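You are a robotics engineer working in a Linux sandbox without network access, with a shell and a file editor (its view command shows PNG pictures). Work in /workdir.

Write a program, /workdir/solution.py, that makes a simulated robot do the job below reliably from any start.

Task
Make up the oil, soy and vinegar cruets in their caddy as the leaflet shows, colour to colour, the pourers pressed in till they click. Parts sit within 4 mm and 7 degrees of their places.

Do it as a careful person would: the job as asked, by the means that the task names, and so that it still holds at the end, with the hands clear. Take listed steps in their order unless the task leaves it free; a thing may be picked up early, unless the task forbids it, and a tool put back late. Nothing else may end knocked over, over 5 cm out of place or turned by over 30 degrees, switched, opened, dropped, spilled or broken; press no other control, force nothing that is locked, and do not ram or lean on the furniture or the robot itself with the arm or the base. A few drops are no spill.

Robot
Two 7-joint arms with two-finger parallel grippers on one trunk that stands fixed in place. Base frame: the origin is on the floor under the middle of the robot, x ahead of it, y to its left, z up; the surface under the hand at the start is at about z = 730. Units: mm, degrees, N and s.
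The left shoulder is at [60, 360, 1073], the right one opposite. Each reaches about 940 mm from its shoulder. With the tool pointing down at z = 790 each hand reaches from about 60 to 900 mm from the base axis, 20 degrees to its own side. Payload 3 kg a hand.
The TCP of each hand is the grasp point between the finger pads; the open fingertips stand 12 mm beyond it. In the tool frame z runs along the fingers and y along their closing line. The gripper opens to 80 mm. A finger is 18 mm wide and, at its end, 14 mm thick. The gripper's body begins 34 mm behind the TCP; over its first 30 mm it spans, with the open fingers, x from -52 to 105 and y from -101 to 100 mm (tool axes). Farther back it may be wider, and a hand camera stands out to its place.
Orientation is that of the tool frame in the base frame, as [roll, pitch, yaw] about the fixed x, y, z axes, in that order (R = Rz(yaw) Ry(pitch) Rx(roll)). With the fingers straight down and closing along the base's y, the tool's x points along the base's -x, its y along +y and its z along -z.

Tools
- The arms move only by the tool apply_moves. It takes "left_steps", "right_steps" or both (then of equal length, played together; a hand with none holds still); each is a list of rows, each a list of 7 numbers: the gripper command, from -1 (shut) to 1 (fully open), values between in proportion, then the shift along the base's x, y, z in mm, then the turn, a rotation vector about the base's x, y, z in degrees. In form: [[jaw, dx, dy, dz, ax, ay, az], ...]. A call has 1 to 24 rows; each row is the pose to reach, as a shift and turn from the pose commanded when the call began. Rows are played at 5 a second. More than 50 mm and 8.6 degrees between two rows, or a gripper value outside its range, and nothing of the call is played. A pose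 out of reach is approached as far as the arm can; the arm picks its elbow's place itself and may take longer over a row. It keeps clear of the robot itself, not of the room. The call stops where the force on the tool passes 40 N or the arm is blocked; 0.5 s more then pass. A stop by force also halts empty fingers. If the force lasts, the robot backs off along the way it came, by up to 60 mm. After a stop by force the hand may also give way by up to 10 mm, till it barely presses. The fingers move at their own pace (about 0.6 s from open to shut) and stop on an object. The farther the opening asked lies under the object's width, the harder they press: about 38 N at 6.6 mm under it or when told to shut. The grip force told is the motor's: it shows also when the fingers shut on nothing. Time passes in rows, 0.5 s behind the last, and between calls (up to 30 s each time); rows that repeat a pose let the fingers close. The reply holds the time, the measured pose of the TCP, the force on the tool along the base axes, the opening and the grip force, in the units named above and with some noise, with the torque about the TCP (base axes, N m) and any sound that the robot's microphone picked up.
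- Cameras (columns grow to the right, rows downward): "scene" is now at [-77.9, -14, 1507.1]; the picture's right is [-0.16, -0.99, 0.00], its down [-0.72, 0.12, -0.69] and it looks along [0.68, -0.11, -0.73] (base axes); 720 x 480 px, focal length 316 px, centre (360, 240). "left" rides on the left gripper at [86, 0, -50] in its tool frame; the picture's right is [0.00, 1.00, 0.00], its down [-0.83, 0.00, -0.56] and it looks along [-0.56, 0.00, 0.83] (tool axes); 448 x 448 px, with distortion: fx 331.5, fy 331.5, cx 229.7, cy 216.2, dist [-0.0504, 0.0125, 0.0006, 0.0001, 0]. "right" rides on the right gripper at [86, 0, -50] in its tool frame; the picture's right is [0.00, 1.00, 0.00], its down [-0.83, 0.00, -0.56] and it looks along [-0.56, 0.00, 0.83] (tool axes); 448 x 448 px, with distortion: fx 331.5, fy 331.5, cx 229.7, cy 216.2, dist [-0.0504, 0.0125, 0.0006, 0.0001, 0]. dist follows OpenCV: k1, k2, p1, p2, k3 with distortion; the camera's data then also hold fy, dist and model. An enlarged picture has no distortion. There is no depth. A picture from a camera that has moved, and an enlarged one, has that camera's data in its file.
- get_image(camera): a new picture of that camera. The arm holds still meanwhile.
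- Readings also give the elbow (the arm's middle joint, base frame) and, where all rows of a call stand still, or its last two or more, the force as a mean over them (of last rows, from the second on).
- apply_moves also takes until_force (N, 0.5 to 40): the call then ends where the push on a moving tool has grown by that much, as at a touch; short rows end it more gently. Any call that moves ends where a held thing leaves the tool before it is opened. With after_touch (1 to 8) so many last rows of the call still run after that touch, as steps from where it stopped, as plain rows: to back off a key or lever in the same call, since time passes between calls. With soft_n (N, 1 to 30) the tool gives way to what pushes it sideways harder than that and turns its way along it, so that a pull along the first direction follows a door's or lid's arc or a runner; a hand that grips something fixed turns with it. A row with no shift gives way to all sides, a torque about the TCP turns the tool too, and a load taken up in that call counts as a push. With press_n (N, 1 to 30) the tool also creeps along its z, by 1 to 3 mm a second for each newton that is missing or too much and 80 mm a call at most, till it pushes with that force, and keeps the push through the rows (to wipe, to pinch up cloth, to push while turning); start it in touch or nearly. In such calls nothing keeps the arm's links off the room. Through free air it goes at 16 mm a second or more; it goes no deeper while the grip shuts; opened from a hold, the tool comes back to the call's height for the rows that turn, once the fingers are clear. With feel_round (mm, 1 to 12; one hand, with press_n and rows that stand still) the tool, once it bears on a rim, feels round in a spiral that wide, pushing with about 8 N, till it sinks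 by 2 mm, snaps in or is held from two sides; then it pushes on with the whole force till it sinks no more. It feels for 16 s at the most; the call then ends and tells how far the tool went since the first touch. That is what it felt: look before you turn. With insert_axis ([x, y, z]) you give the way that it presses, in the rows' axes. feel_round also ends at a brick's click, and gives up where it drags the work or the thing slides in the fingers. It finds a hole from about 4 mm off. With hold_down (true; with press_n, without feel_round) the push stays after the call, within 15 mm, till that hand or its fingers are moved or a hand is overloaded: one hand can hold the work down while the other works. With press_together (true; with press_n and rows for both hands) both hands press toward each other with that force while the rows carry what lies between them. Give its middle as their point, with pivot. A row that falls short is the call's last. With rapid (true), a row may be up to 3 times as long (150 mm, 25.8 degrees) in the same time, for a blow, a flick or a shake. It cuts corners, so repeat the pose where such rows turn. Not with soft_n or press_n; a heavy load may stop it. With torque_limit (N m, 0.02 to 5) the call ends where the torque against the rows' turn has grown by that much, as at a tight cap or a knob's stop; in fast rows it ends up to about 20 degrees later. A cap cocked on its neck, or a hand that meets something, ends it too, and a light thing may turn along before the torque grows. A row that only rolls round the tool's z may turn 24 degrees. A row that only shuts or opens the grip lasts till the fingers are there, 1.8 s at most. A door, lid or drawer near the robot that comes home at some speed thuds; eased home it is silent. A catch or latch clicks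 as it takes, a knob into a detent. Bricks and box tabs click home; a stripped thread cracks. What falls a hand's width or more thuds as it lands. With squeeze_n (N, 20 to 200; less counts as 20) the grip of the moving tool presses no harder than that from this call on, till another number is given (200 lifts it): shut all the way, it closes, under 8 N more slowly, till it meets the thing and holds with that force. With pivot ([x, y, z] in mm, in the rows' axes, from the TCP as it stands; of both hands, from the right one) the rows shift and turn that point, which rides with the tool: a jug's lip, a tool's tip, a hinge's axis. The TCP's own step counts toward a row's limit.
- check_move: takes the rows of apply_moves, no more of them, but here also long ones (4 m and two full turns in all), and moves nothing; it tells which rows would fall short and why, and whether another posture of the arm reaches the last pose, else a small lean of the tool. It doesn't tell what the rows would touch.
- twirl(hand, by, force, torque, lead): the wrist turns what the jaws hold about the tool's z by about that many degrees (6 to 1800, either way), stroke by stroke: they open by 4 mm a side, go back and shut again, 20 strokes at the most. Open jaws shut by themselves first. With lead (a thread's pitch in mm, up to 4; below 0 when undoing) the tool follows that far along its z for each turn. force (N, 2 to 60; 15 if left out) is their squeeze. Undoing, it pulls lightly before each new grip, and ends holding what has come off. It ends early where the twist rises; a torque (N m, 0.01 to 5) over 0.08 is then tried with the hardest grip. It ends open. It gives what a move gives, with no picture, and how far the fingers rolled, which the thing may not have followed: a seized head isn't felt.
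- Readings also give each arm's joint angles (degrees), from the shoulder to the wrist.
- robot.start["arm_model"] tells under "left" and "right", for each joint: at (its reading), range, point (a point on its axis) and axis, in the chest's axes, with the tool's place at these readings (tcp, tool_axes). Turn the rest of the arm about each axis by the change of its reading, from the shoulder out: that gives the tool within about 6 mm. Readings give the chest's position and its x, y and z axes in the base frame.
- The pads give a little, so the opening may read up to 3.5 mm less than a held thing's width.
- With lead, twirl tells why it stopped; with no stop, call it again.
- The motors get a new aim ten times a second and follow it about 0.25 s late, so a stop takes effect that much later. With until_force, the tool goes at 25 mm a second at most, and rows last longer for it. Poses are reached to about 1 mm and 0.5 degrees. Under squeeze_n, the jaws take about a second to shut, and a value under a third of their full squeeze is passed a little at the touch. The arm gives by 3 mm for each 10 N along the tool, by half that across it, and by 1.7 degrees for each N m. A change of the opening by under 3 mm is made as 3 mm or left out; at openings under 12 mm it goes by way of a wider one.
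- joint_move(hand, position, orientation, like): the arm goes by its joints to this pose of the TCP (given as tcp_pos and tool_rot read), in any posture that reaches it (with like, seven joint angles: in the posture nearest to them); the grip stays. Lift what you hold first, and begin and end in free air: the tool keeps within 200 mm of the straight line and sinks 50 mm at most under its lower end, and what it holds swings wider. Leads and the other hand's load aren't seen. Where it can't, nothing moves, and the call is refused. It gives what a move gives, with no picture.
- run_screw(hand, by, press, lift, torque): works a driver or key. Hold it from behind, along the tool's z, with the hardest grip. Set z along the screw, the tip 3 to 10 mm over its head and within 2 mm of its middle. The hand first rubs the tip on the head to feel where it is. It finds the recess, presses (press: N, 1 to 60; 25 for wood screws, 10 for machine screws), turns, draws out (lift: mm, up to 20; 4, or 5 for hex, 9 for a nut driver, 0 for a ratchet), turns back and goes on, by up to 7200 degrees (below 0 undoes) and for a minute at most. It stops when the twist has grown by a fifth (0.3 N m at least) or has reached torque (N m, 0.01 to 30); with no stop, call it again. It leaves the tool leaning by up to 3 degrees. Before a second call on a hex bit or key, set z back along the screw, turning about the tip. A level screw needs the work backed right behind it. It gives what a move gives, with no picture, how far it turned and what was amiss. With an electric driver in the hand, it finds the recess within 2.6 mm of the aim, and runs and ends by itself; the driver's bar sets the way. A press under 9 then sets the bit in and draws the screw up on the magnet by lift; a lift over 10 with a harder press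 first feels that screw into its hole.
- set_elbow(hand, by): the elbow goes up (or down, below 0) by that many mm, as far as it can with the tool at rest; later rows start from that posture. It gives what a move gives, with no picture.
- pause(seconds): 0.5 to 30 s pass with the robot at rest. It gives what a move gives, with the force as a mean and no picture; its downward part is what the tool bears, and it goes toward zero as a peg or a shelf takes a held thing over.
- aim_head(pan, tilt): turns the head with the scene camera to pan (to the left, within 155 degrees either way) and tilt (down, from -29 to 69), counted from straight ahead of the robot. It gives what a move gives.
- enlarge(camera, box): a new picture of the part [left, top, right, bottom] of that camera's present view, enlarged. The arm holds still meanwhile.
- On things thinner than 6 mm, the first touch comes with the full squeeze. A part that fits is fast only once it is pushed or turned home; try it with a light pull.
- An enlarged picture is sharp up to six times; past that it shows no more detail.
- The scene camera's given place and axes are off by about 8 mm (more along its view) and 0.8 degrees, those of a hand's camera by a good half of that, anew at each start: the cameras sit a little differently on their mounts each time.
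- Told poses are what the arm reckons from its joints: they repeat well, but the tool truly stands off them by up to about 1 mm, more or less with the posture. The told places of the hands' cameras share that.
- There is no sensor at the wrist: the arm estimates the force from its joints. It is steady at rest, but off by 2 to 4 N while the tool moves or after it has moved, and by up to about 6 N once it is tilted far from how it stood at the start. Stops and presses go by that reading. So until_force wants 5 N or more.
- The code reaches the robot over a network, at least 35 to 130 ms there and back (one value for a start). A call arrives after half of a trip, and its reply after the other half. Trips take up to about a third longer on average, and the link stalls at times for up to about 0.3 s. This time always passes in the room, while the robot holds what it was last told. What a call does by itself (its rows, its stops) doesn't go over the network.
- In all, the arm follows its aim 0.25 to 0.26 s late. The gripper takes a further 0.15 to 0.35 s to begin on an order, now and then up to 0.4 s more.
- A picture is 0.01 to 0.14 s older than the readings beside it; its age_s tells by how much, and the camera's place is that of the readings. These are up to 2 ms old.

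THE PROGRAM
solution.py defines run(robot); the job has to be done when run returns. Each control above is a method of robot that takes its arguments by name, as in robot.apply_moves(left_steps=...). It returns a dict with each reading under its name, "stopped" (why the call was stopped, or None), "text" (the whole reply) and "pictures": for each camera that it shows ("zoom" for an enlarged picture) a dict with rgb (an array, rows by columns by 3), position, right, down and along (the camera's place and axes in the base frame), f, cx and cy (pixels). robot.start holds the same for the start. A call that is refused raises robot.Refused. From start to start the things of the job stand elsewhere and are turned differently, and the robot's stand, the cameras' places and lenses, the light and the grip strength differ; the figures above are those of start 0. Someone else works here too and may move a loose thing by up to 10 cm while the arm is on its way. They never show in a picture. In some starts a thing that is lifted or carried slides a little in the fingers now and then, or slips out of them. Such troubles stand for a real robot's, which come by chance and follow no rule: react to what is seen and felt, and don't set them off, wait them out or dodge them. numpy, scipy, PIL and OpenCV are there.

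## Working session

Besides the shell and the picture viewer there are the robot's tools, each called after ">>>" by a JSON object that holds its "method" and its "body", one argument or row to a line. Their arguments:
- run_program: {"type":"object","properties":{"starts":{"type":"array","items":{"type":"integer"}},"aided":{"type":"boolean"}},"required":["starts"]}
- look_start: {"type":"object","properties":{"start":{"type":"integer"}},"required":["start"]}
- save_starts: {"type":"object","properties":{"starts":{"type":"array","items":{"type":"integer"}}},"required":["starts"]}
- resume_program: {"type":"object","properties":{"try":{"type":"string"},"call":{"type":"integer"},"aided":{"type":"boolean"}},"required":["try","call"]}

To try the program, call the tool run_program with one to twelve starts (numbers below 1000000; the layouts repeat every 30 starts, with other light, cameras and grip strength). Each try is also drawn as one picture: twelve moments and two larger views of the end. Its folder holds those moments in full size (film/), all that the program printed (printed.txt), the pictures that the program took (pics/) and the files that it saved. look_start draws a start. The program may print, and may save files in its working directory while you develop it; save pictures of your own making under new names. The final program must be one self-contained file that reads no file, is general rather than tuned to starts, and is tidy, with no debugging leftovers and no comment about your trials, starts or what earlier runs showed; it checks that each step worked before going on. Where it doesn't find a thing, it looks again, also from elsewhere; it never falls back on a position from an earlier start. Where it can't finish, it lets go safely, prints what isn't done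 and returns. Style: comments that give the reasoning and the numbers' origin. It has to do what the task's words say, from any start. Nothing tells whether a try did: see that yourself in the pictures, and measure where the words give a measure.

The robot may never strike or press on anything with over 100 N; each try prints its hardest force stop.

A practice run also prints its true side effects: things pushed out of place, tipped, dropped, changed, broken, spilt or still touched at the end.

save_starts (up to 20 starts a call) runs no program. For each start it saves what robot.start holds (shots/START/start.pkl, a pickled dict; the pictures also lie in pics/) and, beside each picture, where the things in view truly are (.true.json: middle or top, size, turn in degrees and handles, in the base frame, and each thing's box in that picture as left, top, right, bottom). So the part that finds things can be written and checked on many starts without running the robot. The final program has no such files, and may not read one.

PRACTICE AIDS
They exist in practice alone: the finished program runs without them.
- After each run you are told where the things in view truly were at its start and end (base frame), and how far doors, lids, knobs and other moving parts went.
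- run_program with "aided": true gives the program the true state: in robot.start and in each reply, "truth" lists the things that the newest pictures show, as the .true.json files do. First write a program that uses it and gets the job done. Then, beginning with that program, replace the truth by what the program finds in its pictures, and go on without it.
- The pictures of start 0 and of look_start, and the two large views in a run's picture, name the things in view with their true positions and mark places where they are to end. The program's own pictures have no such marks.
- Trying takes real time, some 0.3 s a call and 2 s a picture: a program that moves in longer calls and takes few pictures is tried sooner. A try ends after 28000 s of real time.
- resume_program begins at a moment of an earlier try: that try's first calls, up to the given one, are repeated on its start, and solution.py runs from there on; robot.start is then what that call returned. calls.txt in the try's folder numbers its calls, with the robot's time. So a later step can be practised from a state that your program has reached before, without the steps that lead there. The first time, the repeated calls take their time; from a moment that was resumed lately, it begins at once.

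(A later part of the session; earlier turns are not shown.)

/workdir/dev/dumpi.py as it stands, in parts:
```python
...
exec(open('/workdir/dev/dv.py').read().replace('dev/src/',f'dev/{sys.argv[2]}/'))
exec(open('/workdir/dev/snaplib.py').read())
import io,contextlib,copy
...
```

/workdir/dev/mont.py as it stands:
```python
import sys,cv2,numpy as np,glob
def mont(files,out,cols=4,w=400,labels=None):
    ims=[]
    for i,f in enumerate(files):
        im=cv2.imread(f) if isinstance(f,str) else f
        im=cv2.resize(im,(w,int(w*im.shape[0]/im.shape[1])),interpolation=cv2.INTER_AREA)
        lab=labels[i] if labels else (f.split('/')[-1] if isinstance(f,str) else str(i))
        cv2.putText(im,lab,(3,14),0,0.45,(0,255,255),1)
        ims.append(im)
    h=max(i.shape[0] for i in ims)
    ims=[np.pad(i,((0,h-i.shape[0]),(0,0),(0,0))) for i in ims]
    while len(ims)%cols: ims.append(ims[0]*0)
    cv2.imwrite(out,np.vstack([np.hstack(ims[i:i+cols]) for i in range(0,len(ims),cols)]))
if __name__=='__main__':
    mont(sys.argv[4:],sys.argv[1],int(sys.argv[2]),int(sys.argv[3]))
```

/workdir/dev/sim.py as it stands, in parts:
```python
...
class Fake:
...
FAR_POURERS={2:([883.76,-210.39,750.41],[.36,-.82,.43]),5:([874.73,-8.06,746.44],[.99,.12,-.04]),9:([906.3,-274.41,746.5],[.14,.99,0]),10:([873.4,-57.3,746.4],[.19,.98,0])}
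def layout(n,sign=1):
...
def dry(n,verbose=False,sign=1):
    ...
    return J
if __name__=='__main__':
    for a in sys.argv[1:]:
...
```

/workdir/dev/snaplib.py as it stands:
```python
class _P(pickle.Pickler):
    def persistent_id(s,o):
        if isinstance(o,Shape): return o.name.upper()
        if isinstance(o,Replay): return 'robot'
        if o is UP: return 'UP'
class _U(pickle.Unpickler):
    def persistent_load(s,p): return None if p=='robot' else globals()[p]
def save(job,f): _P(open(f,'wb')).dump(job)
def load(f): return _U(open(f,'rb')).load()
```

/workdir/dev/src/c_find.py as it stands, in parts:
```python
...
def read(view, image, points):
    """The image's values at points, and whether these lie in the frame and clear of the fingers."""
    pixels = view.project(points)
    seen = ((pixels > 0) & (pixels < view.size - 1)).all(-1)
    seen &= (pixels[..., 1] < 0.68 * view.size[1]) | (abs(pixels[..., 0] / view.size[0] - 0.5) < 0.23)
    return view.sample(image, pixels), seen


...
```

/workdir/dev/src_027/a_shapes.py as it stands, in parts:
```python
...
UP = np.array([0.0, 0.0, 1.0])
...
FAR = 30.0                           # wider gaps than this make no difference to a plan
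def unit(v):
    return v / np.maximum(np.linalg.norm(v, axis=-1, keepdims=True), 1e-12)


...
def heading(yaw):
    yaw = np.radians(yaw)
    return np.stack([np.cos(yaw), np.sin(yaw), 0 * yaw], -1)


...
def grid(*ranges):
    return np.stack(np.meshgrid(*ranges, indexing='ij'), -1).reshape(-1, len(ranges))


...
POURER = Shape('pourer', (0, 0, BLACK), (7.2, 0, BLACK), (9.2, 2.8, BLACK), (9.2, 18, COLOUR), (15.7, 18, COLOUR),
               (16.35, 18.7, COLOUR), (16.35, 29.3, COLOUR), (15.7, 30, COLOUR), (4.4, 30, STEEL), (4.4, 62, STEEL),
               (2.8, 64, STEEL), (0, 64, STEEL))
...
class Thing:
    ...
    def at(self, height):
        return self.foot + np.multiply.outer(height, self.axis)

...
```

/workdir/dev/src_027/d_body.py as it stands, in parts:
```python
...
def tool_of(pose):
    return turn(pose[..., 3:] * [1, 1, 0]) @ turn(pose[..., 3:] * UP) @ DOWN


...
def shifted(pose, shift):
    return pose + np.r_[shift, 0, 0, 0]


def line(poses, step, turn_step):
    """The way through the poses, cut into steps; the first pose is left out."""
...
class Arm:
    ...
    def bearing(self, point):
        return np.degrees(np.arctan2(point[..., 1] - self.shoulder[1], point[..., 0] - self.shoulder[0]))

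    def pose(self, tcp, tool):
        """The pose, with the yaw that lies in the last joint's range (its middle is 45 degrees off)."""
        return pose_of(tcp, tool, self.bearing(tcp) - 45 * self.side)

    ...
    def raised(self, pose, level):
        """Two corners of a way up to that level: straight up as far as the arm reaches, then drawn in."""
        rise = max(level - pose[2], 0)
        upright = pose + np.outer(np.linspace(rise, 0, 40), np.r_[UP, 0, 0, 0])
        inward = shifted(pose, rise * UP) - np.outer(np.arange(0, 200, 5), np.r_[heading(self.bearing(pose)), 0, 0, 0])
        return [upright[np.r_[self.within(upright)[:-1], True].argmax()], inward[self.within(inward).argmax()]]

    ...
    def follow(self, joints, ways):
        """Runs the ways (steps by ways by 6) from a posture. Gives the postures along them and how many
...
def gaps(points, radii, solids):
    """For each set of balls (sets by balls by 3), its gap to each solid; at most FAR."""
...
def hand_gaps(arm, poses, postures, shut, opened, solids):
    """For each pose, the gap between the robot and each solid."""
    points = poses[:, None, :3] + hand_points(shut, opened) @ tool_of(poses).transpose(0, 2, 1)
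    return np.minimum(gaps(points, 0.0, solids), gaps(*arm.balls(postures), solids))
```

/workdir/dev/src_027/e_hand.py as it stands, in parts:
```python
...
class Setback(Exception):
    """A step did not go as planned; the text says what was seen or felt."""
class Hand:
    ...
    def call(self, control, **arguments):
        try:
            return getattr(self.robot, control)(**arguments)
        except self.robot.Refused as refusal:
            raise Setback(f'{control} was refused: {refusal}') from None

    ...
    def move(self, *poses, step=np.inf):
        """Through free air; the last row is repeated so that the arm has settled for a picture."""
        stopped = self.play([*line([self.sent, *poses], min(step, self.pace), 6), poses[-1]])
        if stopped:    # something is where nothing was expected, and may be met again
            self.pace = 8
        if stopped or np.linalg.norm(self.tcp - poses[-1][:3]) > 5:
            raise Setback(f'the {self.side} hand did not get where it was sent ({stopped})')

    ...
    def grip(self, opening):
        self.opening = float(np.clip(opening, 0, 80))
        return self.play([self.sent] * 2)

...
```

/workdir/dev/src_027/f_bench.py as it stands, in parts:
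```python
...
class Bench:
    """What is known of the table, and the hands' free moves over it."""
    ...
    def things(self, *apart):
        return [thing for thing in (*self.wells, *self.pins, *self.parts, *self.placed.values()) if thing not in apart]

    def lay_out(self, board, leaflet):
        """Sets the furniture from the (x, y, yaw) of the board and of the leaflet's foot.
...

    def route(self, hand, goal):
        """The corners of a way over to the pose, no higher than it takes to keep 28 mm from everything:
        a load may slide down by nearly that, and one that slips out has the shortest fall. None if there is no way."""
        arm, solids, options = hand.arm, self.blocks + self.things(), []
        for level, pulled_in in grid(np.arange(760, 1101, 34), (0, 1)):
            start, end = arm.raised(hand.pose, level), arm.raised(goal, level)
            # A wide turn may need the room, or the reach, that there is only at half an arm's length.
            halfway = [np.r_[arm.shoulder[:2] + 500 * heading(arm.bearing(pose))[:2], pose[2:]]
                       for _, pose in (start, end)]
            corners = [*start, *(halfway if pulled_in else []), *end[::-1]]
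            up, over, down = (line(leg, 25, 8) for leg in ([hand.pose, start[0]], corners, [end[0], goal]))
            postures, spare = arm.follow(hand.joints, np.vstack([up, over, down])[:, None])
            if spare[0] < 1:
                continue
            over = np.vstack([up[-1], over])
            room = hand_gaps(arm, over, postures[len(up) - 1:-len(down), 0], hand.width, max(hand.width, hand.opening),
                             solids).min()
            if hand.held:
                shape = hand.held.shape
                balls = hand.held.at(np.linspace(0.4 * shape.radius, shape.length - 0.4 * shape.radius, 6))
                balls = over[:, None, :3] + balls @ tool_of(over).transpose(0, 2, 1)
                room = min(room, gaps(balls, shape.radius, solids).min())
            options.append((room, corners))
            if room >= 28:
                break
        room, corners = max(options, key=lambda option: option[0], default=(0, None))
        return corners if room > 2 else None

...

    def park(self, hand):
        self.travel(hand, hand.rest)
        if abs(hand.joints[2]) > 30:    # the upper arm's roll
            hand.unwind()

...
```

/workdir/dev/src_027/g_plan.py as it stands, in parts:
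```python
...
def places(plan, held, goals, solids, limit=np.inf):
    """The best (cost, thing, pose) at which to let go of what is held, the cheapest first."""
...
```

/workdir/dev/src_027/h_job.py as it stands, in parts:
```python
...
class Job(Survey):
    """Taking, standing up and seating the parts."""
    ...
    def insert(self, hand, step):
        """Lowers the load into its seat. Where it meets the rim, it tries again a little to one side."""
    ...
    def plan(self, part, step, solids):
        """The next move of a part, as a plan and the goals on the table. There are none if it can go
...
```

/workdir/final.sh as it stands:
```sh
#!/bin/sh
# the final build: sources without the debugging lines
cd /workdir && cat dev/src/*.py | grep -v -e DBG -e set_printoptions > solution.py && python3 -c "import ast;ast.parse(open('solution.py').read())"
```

```bash
cd /workdir && cat > /tmp/r9.py <<'E'
src=open('/workdir/dev/sim.py').read().split("if __name__")[0]
exec(src); exec(open('/workdir/dev/snaplib.py').read().replace('Replay','Fake'))
class Stop(BaseException): pass
def put(self,hand,goals):
    save((self,goals),'/tmp/j9.pkl'); raise Stop
Job.put=put
try: dry(9)
except Stop: pass
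E
cat > /tmp/r9b.py <<'E'
src=open('/workdir/dev/sim.py').read().split("if __name__")[0]
exec(src); exec(open('/workdir/dev/snaplib.py').read().replace('Replay','Fake'))
J,goals=load('/tmp/j9.pkl'); hand=J.hands[1]; arm=hand.arm
print(hand.pose,hand.joints)
options=places(hand.grasp,hand.held,goals,J.blocks+J.things())
goal=shifted(options[0][2],20*UP); print(goal)
solids=J.blocks+J.things()
for level,pulled_in in grid(np.arange(760,1101,34),(0,1)):
    start,end=arm.raised(hand.pose,level),arm.raised(goal,level)
    halfway=[np.r_[arm.shoulder[:2]+500*heading(arm.bearing(pose))[:2],pose[2:]] for _,pose in (start,end)]
    corners=[*start,*(halfway if pulled_in else []),*end[::-1]]
    up,over,down=(line(leg,25,8) for leg in ([hand.pose,start[0]],corners,[end[0],goal]))
    postures,spare=arm.follow(hand.joints,np.vstack([up,over,down])[:,None])
    over=np.vstack([up[-1],over])
    g=hand_gaps(arm,over,postures[len(up)-1:-len(down),0],hand.width,max(hand.width,hand.opening),solids)
    i,j=np.unravel_index(g.argmin(),g.shape)
    shape=hand.held.shape
    balls=hand.held.at(np.linspace(0.4*shape.radius,shape.length-0.4*shape.radius,6)); balls=over[:,None,:3]+balls@tool_of(over).transpose(0,2,1)
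    g2=gaps(balls,shape.radius,solids)
    print(level,pulled_in,start[0][:3],start[1][:3],'spare %.1f'%spare[0],'elbow min %.1f'%postures[:,0,3].min(),'room %.1f at %d solid %d'%(g.min(),i,j),'load %.1f'%g2.min(),np.unravel_index(g2.argmin(),g2.shape))
E
export OMP_NUM_THREADS=1 OPENBLAS_NUM_THREADS=1; python3 /tmp/r9.py; python3 /tmp/r9b.py
```

```text
start 9: parts 11 placed 0 moves 1 {'move': 37} spare 12 cpu 59 leaflet False
    DBG red pourer: move right cost 18.7 (52, 8.8, 0.6, 0, 0) 24.8 lean 90 [ 906.19 -254.2   754.58   -2.8   -19.8   -98.05]
    Traceback (most recent call last):
      File "<string>", line 68, in dry
      File "/workdir/dev/src/h_job.py", line 600, in work
        self.prepare()
        ~~~~~~~~~~~~^^
      File "/workdir/dev/src/h_job.py", line 591, in prepare
        self.attempt(self.shift, part)
        ~~~~~~~~~~~~^^^^^^^^^^^^^^^^^^
      File "/workdir/dev/src/h_job.py", line 561, in attempt
        if succeeds(action, *arguments):
           ~~~~~~~~^^^^^^^^^^^^^^^^^^^^
      File "/workdir/dev/src/h_job.py", line 207, in succeeds
        action(*arguments)
        ~~~~~~^^^^^^^^^^^^
      File "/workdir/dev/src/h_job.py", line 514, in shift
        self.put(plan.hand, goals)
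        ~~~~~~~~^^^^^^^^^^^^^^^^^^
      File "/tmp/r9.py", line 5, in put
        save((self,goals),'/tmp/j9.pkl'); raise Stop
        ~~~~^^^^^^^^^^^^^^^^^^^^^^^^^^^^
      File "<string>", line 8, in save
    AttributeError: Can't get local object 'dry.<locals>.set_out'Traceback (most recent call last):
  File "/tmp/r9b.py", line 3, in <module>
    J,goals=load('/tmp/j9.pkl'); hand=J.hands[1]; arm=hand.arm
            ~~~~^^^^^^^^^^^^^^^
  File "<string>", line 9, in load
EOFError: Ran out of input
```

```bash
cd /workdir && sed -i "s/    save((self,goals)/    del self.set_out; save((self,goals)/" /tmp/r9.py; export OMP_NUM_THREADS=1 OPENBLAS_NUM_THREADS=1; python3 /tmp/r9.py | tail -2; python3 /tmp/r9b.py
```

```text
[ 906.17 -254.2   779.59   -2.8   -19.8   -98.05] [ 13.11  77.65 -11.89  42.35   7.12  41.5  106.  ]
[438.    60.   774.96  -0.     0.    90.  ]
760 0 [ 906.17 -254.2   779.59] [ 896.25 -255.44  779.59] spare 13.0 elbow min 42.4 room 0.0 at 13 solid 7 load -16.4 (np.int64(18), np.int64(17))
760 1 [ 906.17 -254.2   779.59] [ 896.25 -255.44  779.59] spare 13.0 elbow min 42.4 room 0.0 at 6 solid 8 load -16.4 (np.int64(10), np.int64(9))
794 0 [ 906.17 -254.2   779.59] [ 901.21 -254.82  794.  ] spare 13.0 elbow min 42.4 room 0.0 at 13 solid 7 load -16.4 (np.int64(18), np.int64(17))
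794 1 [ 906.17 -254.2   779.59] [ 901.21 -254.82  794.  ] spare 13.0 elbow min 42.4 room 0.0 at 10 solid 9 load -13.1 (np.int64(35), np.int64(18))
828 0 [ 906.17 -254.2   828.  ] [ 906.17 -254.2   828.  ] spare 13.4 elbow min 46.8 room -6.7 at 0 solid 5 load -16.4 (np.int64(18), np.int64(17))
828 1 [ 906.17 -254.2   828.  ] [ 906.17 -254.2   828.  ] spare 13.4 elbow min 46.8 room -6.7 at 0 solid 5 load -8.0 (np.int64(0), np.int64(1))
862 0 [ 906.17 -254.2   862.  ] [ 906.17 -254.2   862.  ] spare 13.4 elbow min 46.2 room -20.6 at 0 solid 5 load -16.4 (np.int64(19), np.int64(17))
862 1 [ 906.17 -254.2   862.  ] [ 906.17 -254.2   862.  ] spare 10.2 elbow min 46.2 room -20.6 at 0 solid 5 load -4.1 (np.int64(0), np.int64(1))
896 0 [ 906.17 -254.2   896.  ] [ 906.17 -254.2   896.  ] spare 13.4 elbow min 46.7 room -27.4 at 0 solid 5 load -6.6 (np.int64(19), np.int64(17))
896 1 [ 906.17 -254.2   896.  ] [ 906.17 -254.2   896.  ] spare 2.1 elbow min 46.7 room -27.4 at 0 solid 5 load 10.0 (np.int64(0), np.int64(1))
930 0 [ 906.17 -254.2   930.  ] [ 906.17 -254.2   930.  ] spare 13.4 elbow min 46.3 room -34.2 at 0 solid 5 load 25.4 (np.int64(0), np.int64(1))
930 1 [ 906.17 -254.2   930.  ] [ 906.17 -254.2   930.  ] spare -3.6 elbow min 46.3 room -34.2 at 0 solid 5 load 25.4 (np.int64(0), np.int64(1))
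964 0 [ 906.17 -254.2   964.  ] [ 906.17 -254.2   964.  ] spare 13.4 elbow min 46.6 room -42.2 at 0 solid 5 load 30.0 (np.int64(0), np.int64(0))
964 1 [ 906.17 -254.2   964.  ] [ 906.17 -254.2   964.  ] spare -4.0 elbow min 46.6 room -42.2 at 0 solid 5 load 30.0 (np.int64(0), np.int64(0))
998 0 [ 906.17 -254.2   986.8 ] [ 901.21 -254.82  998.  ] spare 13.4 elbow min 46.6 room -31.4 at 0 solid 5 load 18.7 (np.int64(0), np.int64(5))
998 1 [ 906.17 -254.2   986.8 ] [ 901.21 -254.82  998.  ] spare -2.9 elbow min 46.6 room -31.4 at 0 solid 5 load 18.7 (np.int64(0), np.int64(5))
1032 0 [ 906.17 -254.2   986.69] [ 896.25 -255.44 1032.  ] spare 13.4 elbow min 46.6 room -31.5 at 0 solid 5 load 18.7 (np.int64(0), np.int64(5))
1032 1 [ 906.17 -254.2   986.69] [ 896.25 -255.44 1032.  ] spare -1.5 elbow min 46.6 room -31.5 at 0 solid 5 load 18.7 (np.int64(0), np.int64(5))
1066 0 [ 906.17 -254.2   985.22] [ 891.29 -256.06 1066.  ] spare 13.4 elbow min 46.6 room -33.0 at 0 solid 5 load 19.2 (np.int64(0), np.int64(5))
1066 1 [ 906.17 -254.2   985.22] [ 891.29 -256.06 1066.  ] spare -0.2 elbow min 46.6 room -33.0 at 0 solid 5 load 19.2 (np.int64(0), np.int64(5))
1100 0 [ 906.17 -254.2   984.98] [ 881.36 -257.3  1100.  ] spare 13.4 elbow min 46.6 room -33.3 at 0 solid 5 load 19.3 (np.int64(0), np.int64(5))
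1100 1 [ 906.17 -254.2   984.98] [ 881.36 -257.3  1100.  ] spare 0.9 elbow min 46.6 room -33.3 at 0 solid 5 load 19.3 (np.int64(0), np.int64(5))
```

```bash
cd /workdir && cat > /tmp/r9c.py <<'E'
src=open('/workdir/dev/sim.py').read().split("if __name__")[0]
exec(src)
R=Fake(9); J=R.job=Job(R); wells,board,leaf,parts,hasL=layout(9)
for h in J.hands: J.park(h)
J.wells=wells; J.lay_out(board,leaf); J.parts=parts
p=[t for t in parts if t.shape is POURER][0]; p0=p.foot.copy()
def show(tag,solids):
    t=time.time(); plan,goals=J.plan(p,None,solids)
    if not plan: print(tag,p.middle,None,'%.0fs'%(time.time()-t)); return
    post,spare=plan.hand.postures(plan.pose[None]); g=hand_gaps(plan.hand.arm,plan.pose[None],post,plan.grip.width,plan.opening,J.blocks+J.things(p))[0]
    print(tag,p.middle,'%.1f'%plan.cost,tuple(plan.grip)[:2],plan.opening,plan.pose,'spare %.0f'%spare[0],'elbow %.0f'%post[0,3],g[:7],'%.0fs'%(time.time()-t),flush=True)
if sys.argv[1]=='a':
  for dx in (-3,0,2,4,8):
    p.foot=p0+[dx,0,0]; show('',J.blocks+J.things(p))
else:
  for dx in (0,4,8,16):
    p.foot=p0+[dx,0,0]; show('nosill',[b for i,b in enumerate(J.blocks) if i!=5]+J.things(p))
  for dx in (4,):
    p.foot=p0+[dx,0,0]; show('noleaf',[b for i,b in enumerate(J.blocks) if i!=1]+J.things(p))
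E
export OMP_NUM_THREADS=1 OPENBLAS_NUM_THREADS=1; (python3 /tmp/r9c.py a > /tmp/a.txt 2>&1 & python3 /tmp/r9c.py b > /tmp/b.txt 2>&1; wait); cat /tmp/a.txt /tmp/b.txt; python3 - <<'E'
import sys; sys.path.insert(0,'/workdir/dev')
from mont import mont
d='/workdir/runs/027_start69/pics/'
import glob
print(sorted(glob.glob(d+'07*.png')))
fs=[f for f in sorted(glob.glob(d+'0[78]*.png'))][-6:]
mont(fs,'/tmp/m.png',3,420); print(fs)
E
```

```text
 [ 903.3  -274.41  746.5 ] 16.9 (43, 8.8) 24.8 [ 901.95 -262.93  754.57   -7.85  -19.04   81.07] spare 17 elbow 37 [ 3.23  4.7   7.45 30.   30.   30.   30.  ] 20s
 [ 906.3  -274.41  746.5 ] 18.5 (58, 8.8) 24.8 [ 907.03 -248.25  754.58   -2.8   -19.8   -98.05] spare 9 elbow 31 [ 3.93  8.22  9.3  30.   30.   30.   30.  ] 18s
 [ 908.3  -274.41  746.5 ] 20.3 (58, 8.8) 24.8 [ 909.01 -248.43  754.57    2.26  -20.47  -97.17] spare 14 elbow 34 [ 3.23  3.17  7.45 30.   30.   30.   30.  ] 18s
 [ 910.3  -274.41  746.5 ] 26.4 (58, 8.8) 31.200000000000003 [ 911.09 -249.44  754.55   -2.07  -22.17  -69.82] spare 15 elbow 35 [ 1.51  5.55  5.36 30.   30.   30.   30.  ] 18s
 [ 914.3  -274.41  746.5 ] 30.9 (58, 8.8) 31.200000000000003 [ 914.23 -249.42  756.72  -11.75  -25.4   -71.61] spare 13 elbow 34 [ 2.77 14.08  2.77 30.   30.   30.   30.  ] 17s
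nosill [ 906.3  -274.41  746.5 ] 18.5 (58, 8.8) 24.8 [ 907.03 -248.25  754.58   -2.8   -19.8   -98.05] spare 9 elbow 31 [ 3.93  8.22  9.3  30.   30.   30.   30.  ] 19s
nosill [ 910.3  -274.41  746.5 ] 26.4 (58, 8.8) 31.200000000000003 [ 911.09 -249.44  754.55   -2.07  -22.17  -69.82] spare 15 elbow 35 [ 1.51  5.55  5.36 30.   30.   30.   30.  ] 19s
nosill [ 914.3  -274.41  746.5 ] 30.9 (58, 8.8) 31.200000000000003 [ 914.23 -249.42  756.72  -11.75  -25.4   -71.61] spare 13 elbow 34 [ 2.77 14.08  2.77 30.   30.   30.   30.  ] 18s
nosill [ 922.3  -274.41  746.5 ] None 17s
noleaf [ 910.3  -274.41  746.5 ] 16.1 (43, 8.8) 24.8 [ 908.93 -263.11  754.58   -2.8   -19.8    81.95] spare 9 elbow 32 [ 3.93 -5.49  9.3  30.   30.   30.   30.  ] 18s
['/workdir/runs/027_start69/pics/073_right.png', '/workdir/runs/027_start69/pics/074_zoom.png', '/workdir/runs/027_start69/pics/076_right.png', '/workdir/runs/027_start69/pics/077_zoom.png']
['/workdir/runs/027_start69/pics/073_right.png', '/workdir/runs/027_start69/pics/074_zoom.png', '/workdir/runs/027_start69/pics/076_right.png', '/workdir/runs/027_start69/pics/077_zoom.png', '/workdir/runs/027_start69/pics/080_zoom.png', '/workdir/runs/027_start69/pics/085_zoom.png']
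```

View /tmp/m.png

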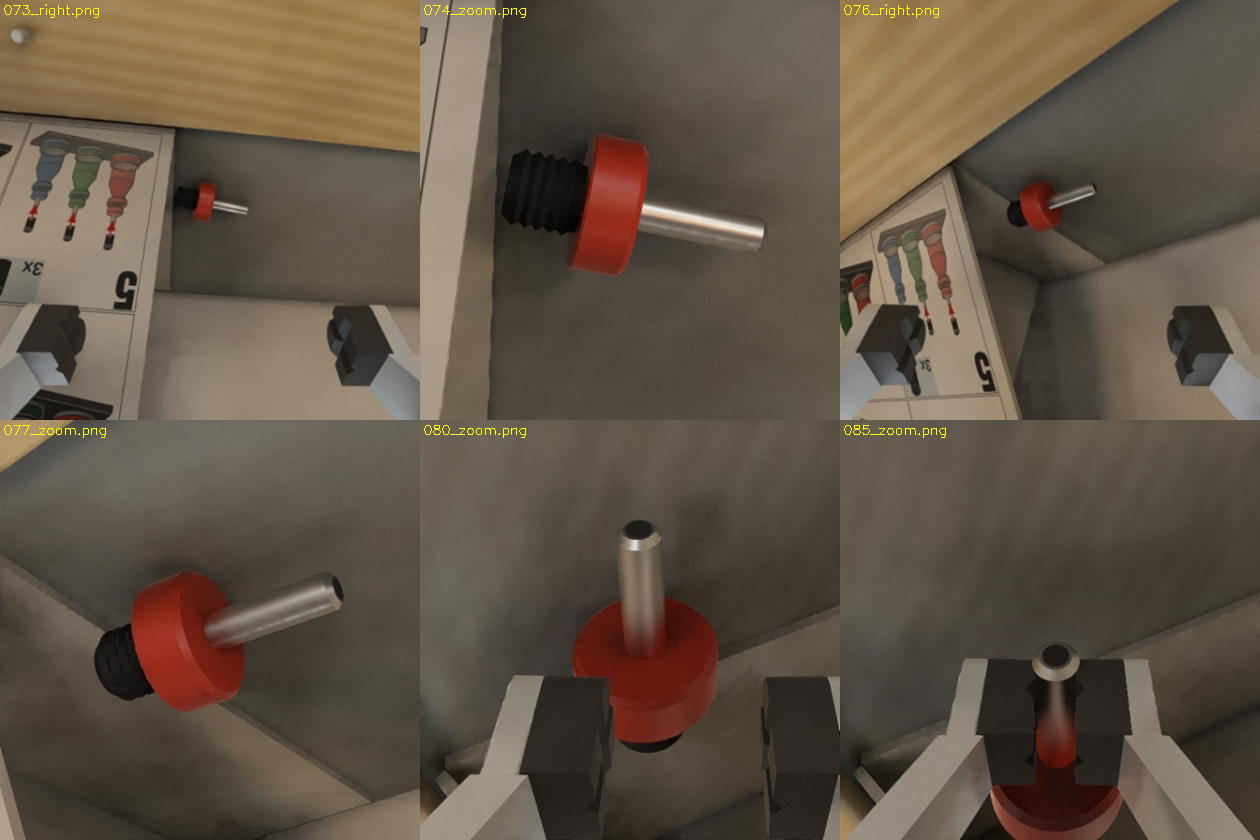

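```bash
cd /workdir && cat > /tmp/patch2.py <<'E'
p='/workdir/dev/src/f_bench.py'; s=open(p).read()
a=s.index('    def route('); b=s.index('    def park(')
s=s[:a]+'''    def room(self, hand, poses, postures):
        """For each pose, the gap between the hand with its load and each solid."""
        solids = self.blocks + self.things()
        room = hand_gaps(hand.arm, poses, postures, hand.width, max(hand.width, hand.opening), solids)
        if hand.held:
            shape = hand.held.shape
            balls = hand.held.at(np.linspace(0.4 * shape.radius, shape.length - 0.4 * shape.radius, 6))
            balls = poses[:, None, :3] + balls @ tool_of(poses).transpose(0, 2, 1)
            room = np.minimum(room, gaps(balls, shape.radius, solids))
        return room

    def route(self, hand, goal):
        """The corners of a way over to the pose, no higher than it takes to keep 28 mm from everything:
        a load may slide down by nearly that, and one that slips out has the shortest fall. None if there is no way."""
        arm, options = hand.arm, []
        for level, pulled_in in grid(np.arange(760, 1101, 34), (0, 1)):
            start, end = arm.raised(hand.pose, level), arm.raised(goal, level)
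            # A wide turn may need the room, or the reach, that there is only at half an arm's length.
            halfway = [np.r_[arm.shoulder[:2] + 500 * heading(arm.bearing(pose))[:2], pose[2:]]
                       for _, pose in (start, end)]
            corners = [*start, *(halfway if pulled_in else []), *end[::-1]]
            up, over, down = (line(leg, 25, 8) for leg in ([hand.pose, start[0]], corners, [end[0], goal]))
            postures, spare = arm.follow(hand.joints, np.vstack([up, over, down])[:, None])
            if spare[0] < 1:
                continue
            room = self.room(hand, np.vstack([up[-1], over]), postures[len(up) - 1:-len(down), 0]).min()
            options.append((room, corners))
            if room >= 28:
                break
        room, corners = max(options, key=lambda option: option[0], default=(0, None))
        return corners if room > 2 else None

    def back_out(self, hand):
        """Leaves a corner from which no way leads straight up, by the short move that ends with the most room
        and comes no nearer to anything that is close. Gives whether there was one."""
        arm = hand.arm
        ends = [shifted(hand.pose, 90 * unit(heading(arm.bearing(hand.pose) + yaw) + climb * UP))
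                for yaw, climb in grid(np.arange(90, 271, 22.5), (0.1, 0.5, 1, 2))]
        ways = np.linspace(hand.pose, ends, 13)
        postures, spare = arm.follow(hand.joints, ways)
        room = np.array([self.room(hand, *step) for step in zip(ways, postures)])
        able = (spare > 1) & (room > np.minimum(room[0], 10) - 0.5).all((0, 2))
        if able.any():
            # More than FAR is not told apart, so among equals the room along the way decides.
            hand.move(ends[np.argmax(np.where(able, room[-1].min(1) + room.min(2).mean(0), -np.inf))], step=10)
        return able.any()

    def travel(self, hand, *goals, patience=1):
        """Up, over and down to the first of the poses to which there is a way. Gives its index."""
        for other in self.hands:
            if other is not hand and goals[0] is not hand.rest and np.linalg.norm(other.tcp - other.rest[:3]) > 100:
                self.park(other)
        for index, goal in enumerate(goals):
            corners = self.route(hand, goal)
            if corners:
                # Upright legs are calls of their own, since the arm cuts the corners within a call.
                for leg, step in ((corners[:1], 40), (corners[1:], 40), ([goal], 20)):
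                    if abs(leg - hand.pose).max() > 1.5:
                        hand.move(*leg, step=step)
                return index
        if patience and self.back_out(hand):
            return self.travel(hand, *goals, patience=patience - 1)
        raise Setback(f'there is no free way for the {hand.side} hand')

'''+s[b:]
open(p,'w').write(s)
E
python3 /tmp/patch2.py; cat dev/simall.sh dev/simsum.sh; export OMP_NUM_THREADS=1 OPENBLAS_NUM_THREADS=1; cat > /tmp/r9d.py <<'E'
src=open('/workdir/dev/sim.py').read().split("if __name__")[0]
exec(src)
o=Bench.back_out
def bo(self,hand):
    a=hand.pose.copy(); r=o(self,hand); print('back_out',r,a,hand.pose-a,self.room(hand,hand.pose[None],hand.joints[None]).min()); return r
Bench.back_out=bo
for dx in map(float,sys.argv[1:]):
    FAR_POURERS[9]=([906.3+dx,-274.41,746.5],[.14,.99,0]); print('dx',dx); dry(9); sys.stdout.flush()
E
(python3 /tmp/r9d.py 0 4 > /tmp/a.txt 2>&1 & python3 /tmp/r9d.py -3 2 > /tmp/b.txt 2>&1; wait); cut -c1-180 /tmp/a.txt /tmp/b.txt | head -60
```

```text
#!/bin/sh
# dry-runs the given layouts (default all) on two cores into /tmp/sim/N.txt
export OMP_NUM_THREADS=1 OPENBLAS_NUM_THREADS=1
mkdir -p /tmp/sim; cd /workdir
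echo ${@:-$(seq 0 29)} | tr ' ' '\n' | xargs -P2 -I{} sh -c 'python3 dev/sim.py {} -v > /tmp/sim/{}.txt 2>&1'
#!/bin/sh
for n in ${@:-$(seq 0 29)}; do f=/tmp/sim/$n.txt; [ -s $f ] && { grep -v DBG $f | uniq -c | cut -c6-150; grep -E 'cost (9|[1-9][0-9])\.' $f | sed -E 's/ held.*\] \[/ [/' | cut -c1-150; }; done
dx 0.0
start 9: parts 12 placed 12 moves 18 {'move': 358, 'unwind': 4} spare 4 cpu 113 leaflet False
    DBG red pourer: move right cost 18.7 (52, 8.8, 0.6, 0, 0) 24.8 lean 90 [ 906.19 -254.2   754.58   -2.8   -19.8   -98.05]
    back_out True [ 906.17 -254.2   779.59   -2.8   -19.8   -98.05] [-11.11  88.86   8.96   0.    -0.     0.  ] 30.0
dx 4.0
start 9: parts 12 placed 12 moves 17 {'move': 338, 'unwind': 3} spare 8 cpu 108 leaflet False
    DBG red pourer: move right cost 26.1 (58, 8.8, 2, 0, 0) 31.2 lean 80 [ 911.09 -249.44  754.55   -2.07  -22.17  -69.82]
    back_out True [ 911.08 -249.44  779.56   -2.07  -22.17  -69.82] [-11.53  88.81   8.96   0.    -0.     0.  ] 30.0
dx -3.0
start 9: parts 12 placed 12 moves 19 {'move': 362, 'unwind': 4} spare 5 cpu 130 leaflet False
    DBG red pourer: move right cost 16.7 (43, 8.8, 0, 0, 0) 24.8 lean 85 [ 901.95 -262.93  754.57   -7.85  -19.04   81.07]
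    back_out True [ 848.95 -229.27  854.35  -12.64  -15.5   -39.21] [-14.63  88.35   8.96  -0.     0.     0.  ] 30.0
    Setback: there is no free way for the right hand
    DBG red pourer: move right cost 17.7 (58, 8.8, 2, 0, 0) 24.8 lean 90 [ 904.03 -248.25  754.58   -2.8   -19.8   -98.05]
    back_out True [ 904.02 -248.25  779.58   -2.8   -19.8   -98.05] [-11.75  88.78   8.96   0.    -0.     0.  ] 30.0
dx 2.0
start 9: parts 12 placed 12 moves 18 {'move': 357, 'unwind': 4} spare 8 cpu 107 leaflet False
    DBG red pourer: move right cost 19.9 (58, 8.8, 2, 0, 0) 24.8 lean 95 [ 909.01 -248.43  754.57    2.26  -20.47  -97.17]
    back_out True [ 908.98 -248.43  779.58    2.26  -20.47  -97.17] [-11.67  88.79   8.96   0.    -0.     0.  ] 30.0
```

```bash
cd /workdir; cat > dev/ends.py <<'E'
# python3 dev/ends.py 027 : crops of the last film frame of each try -> /tmp/m.png
import glob,cv2,sys,numpy as np
tiles=[]
for d in sorted(glob.glob(f'/workdir/runs/{sys.argv[1]}_*'),key=lambda d:int(d.split('start')[1])):
    im=cv2.imread(sorted(glob.glob(d+'/film/*.png'))[-1]); f=im.astype(float)+10
    blue=(np.log(f[...,0]/f[...,1])>0.3)&(np.log(f[...,0]/f[...,2])>0.5); blue[:,520:]=0; blue[:150]=0; blue[320:]=0;blue[:,:200]=0
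    n,_,st,c=cv2.connectedComponentsWithStats(cv2.dilate(blue.astype(np.uint8),np.ones((15,5),np.uint8))); x,y=c[1+st[1:,4].argmax()].astype(int)
    t=cv2.resize(im[y-50:y+35,x-80:x+30],None,fx=3,fy=3,interpolation=cv2.INTER_CUBIC); cv2.putText(t,d.split('_')[-1],(4,16),0,.6,(0,255,255),2); tiles.append(t)
while len(tiles)%4: tiles.append(tiles[0]*0)
cv2.imwrite('/tmp/m.png',np.vstack([np.hstack(tiles[i:i+4]) for i in range(0,len(tiles),4)]))
E
python3 dev/ends.py 027
```

```text
(no output)
```

View /tmp/m.png

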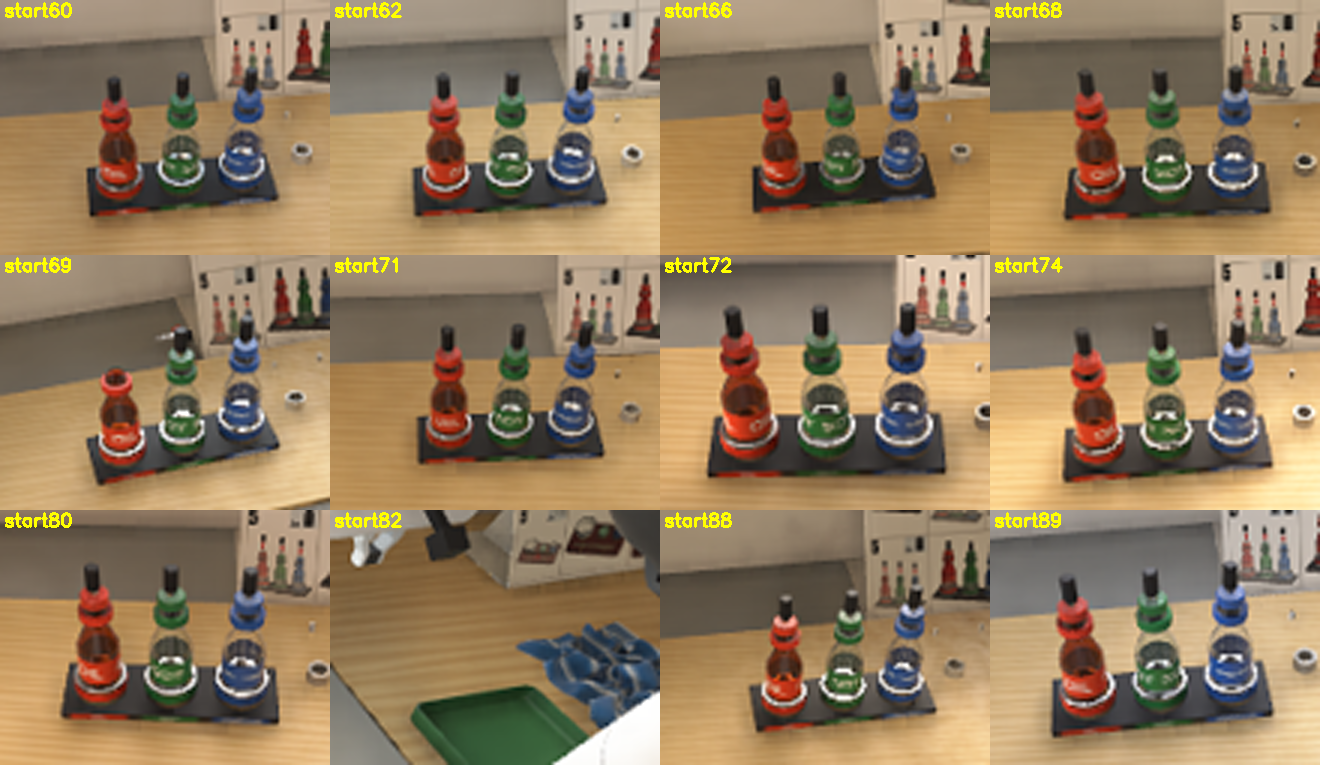

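```bash
cd /workdir && sed -i 's/blue\[:,520:\]=0/blue[:,450:]=0/' dev/ends.py && python3 dev/ends.py 027 && python3 -c "
import cv2; im=cv2.imread('/tmp/m.png'); cv2.imwrite('/tmp/m.png',im[510:,330:660])"; ./final.sh && awk 'length>120 {print FNR": "length}' solution.py; grep -c DBG solution.py; rm -rf dev/src_028 && cp -r dev/src dev/src_028; md5sum solution.py
```

```text
0
f99de813260d4e581abde5e676b1c239  solution.py
```

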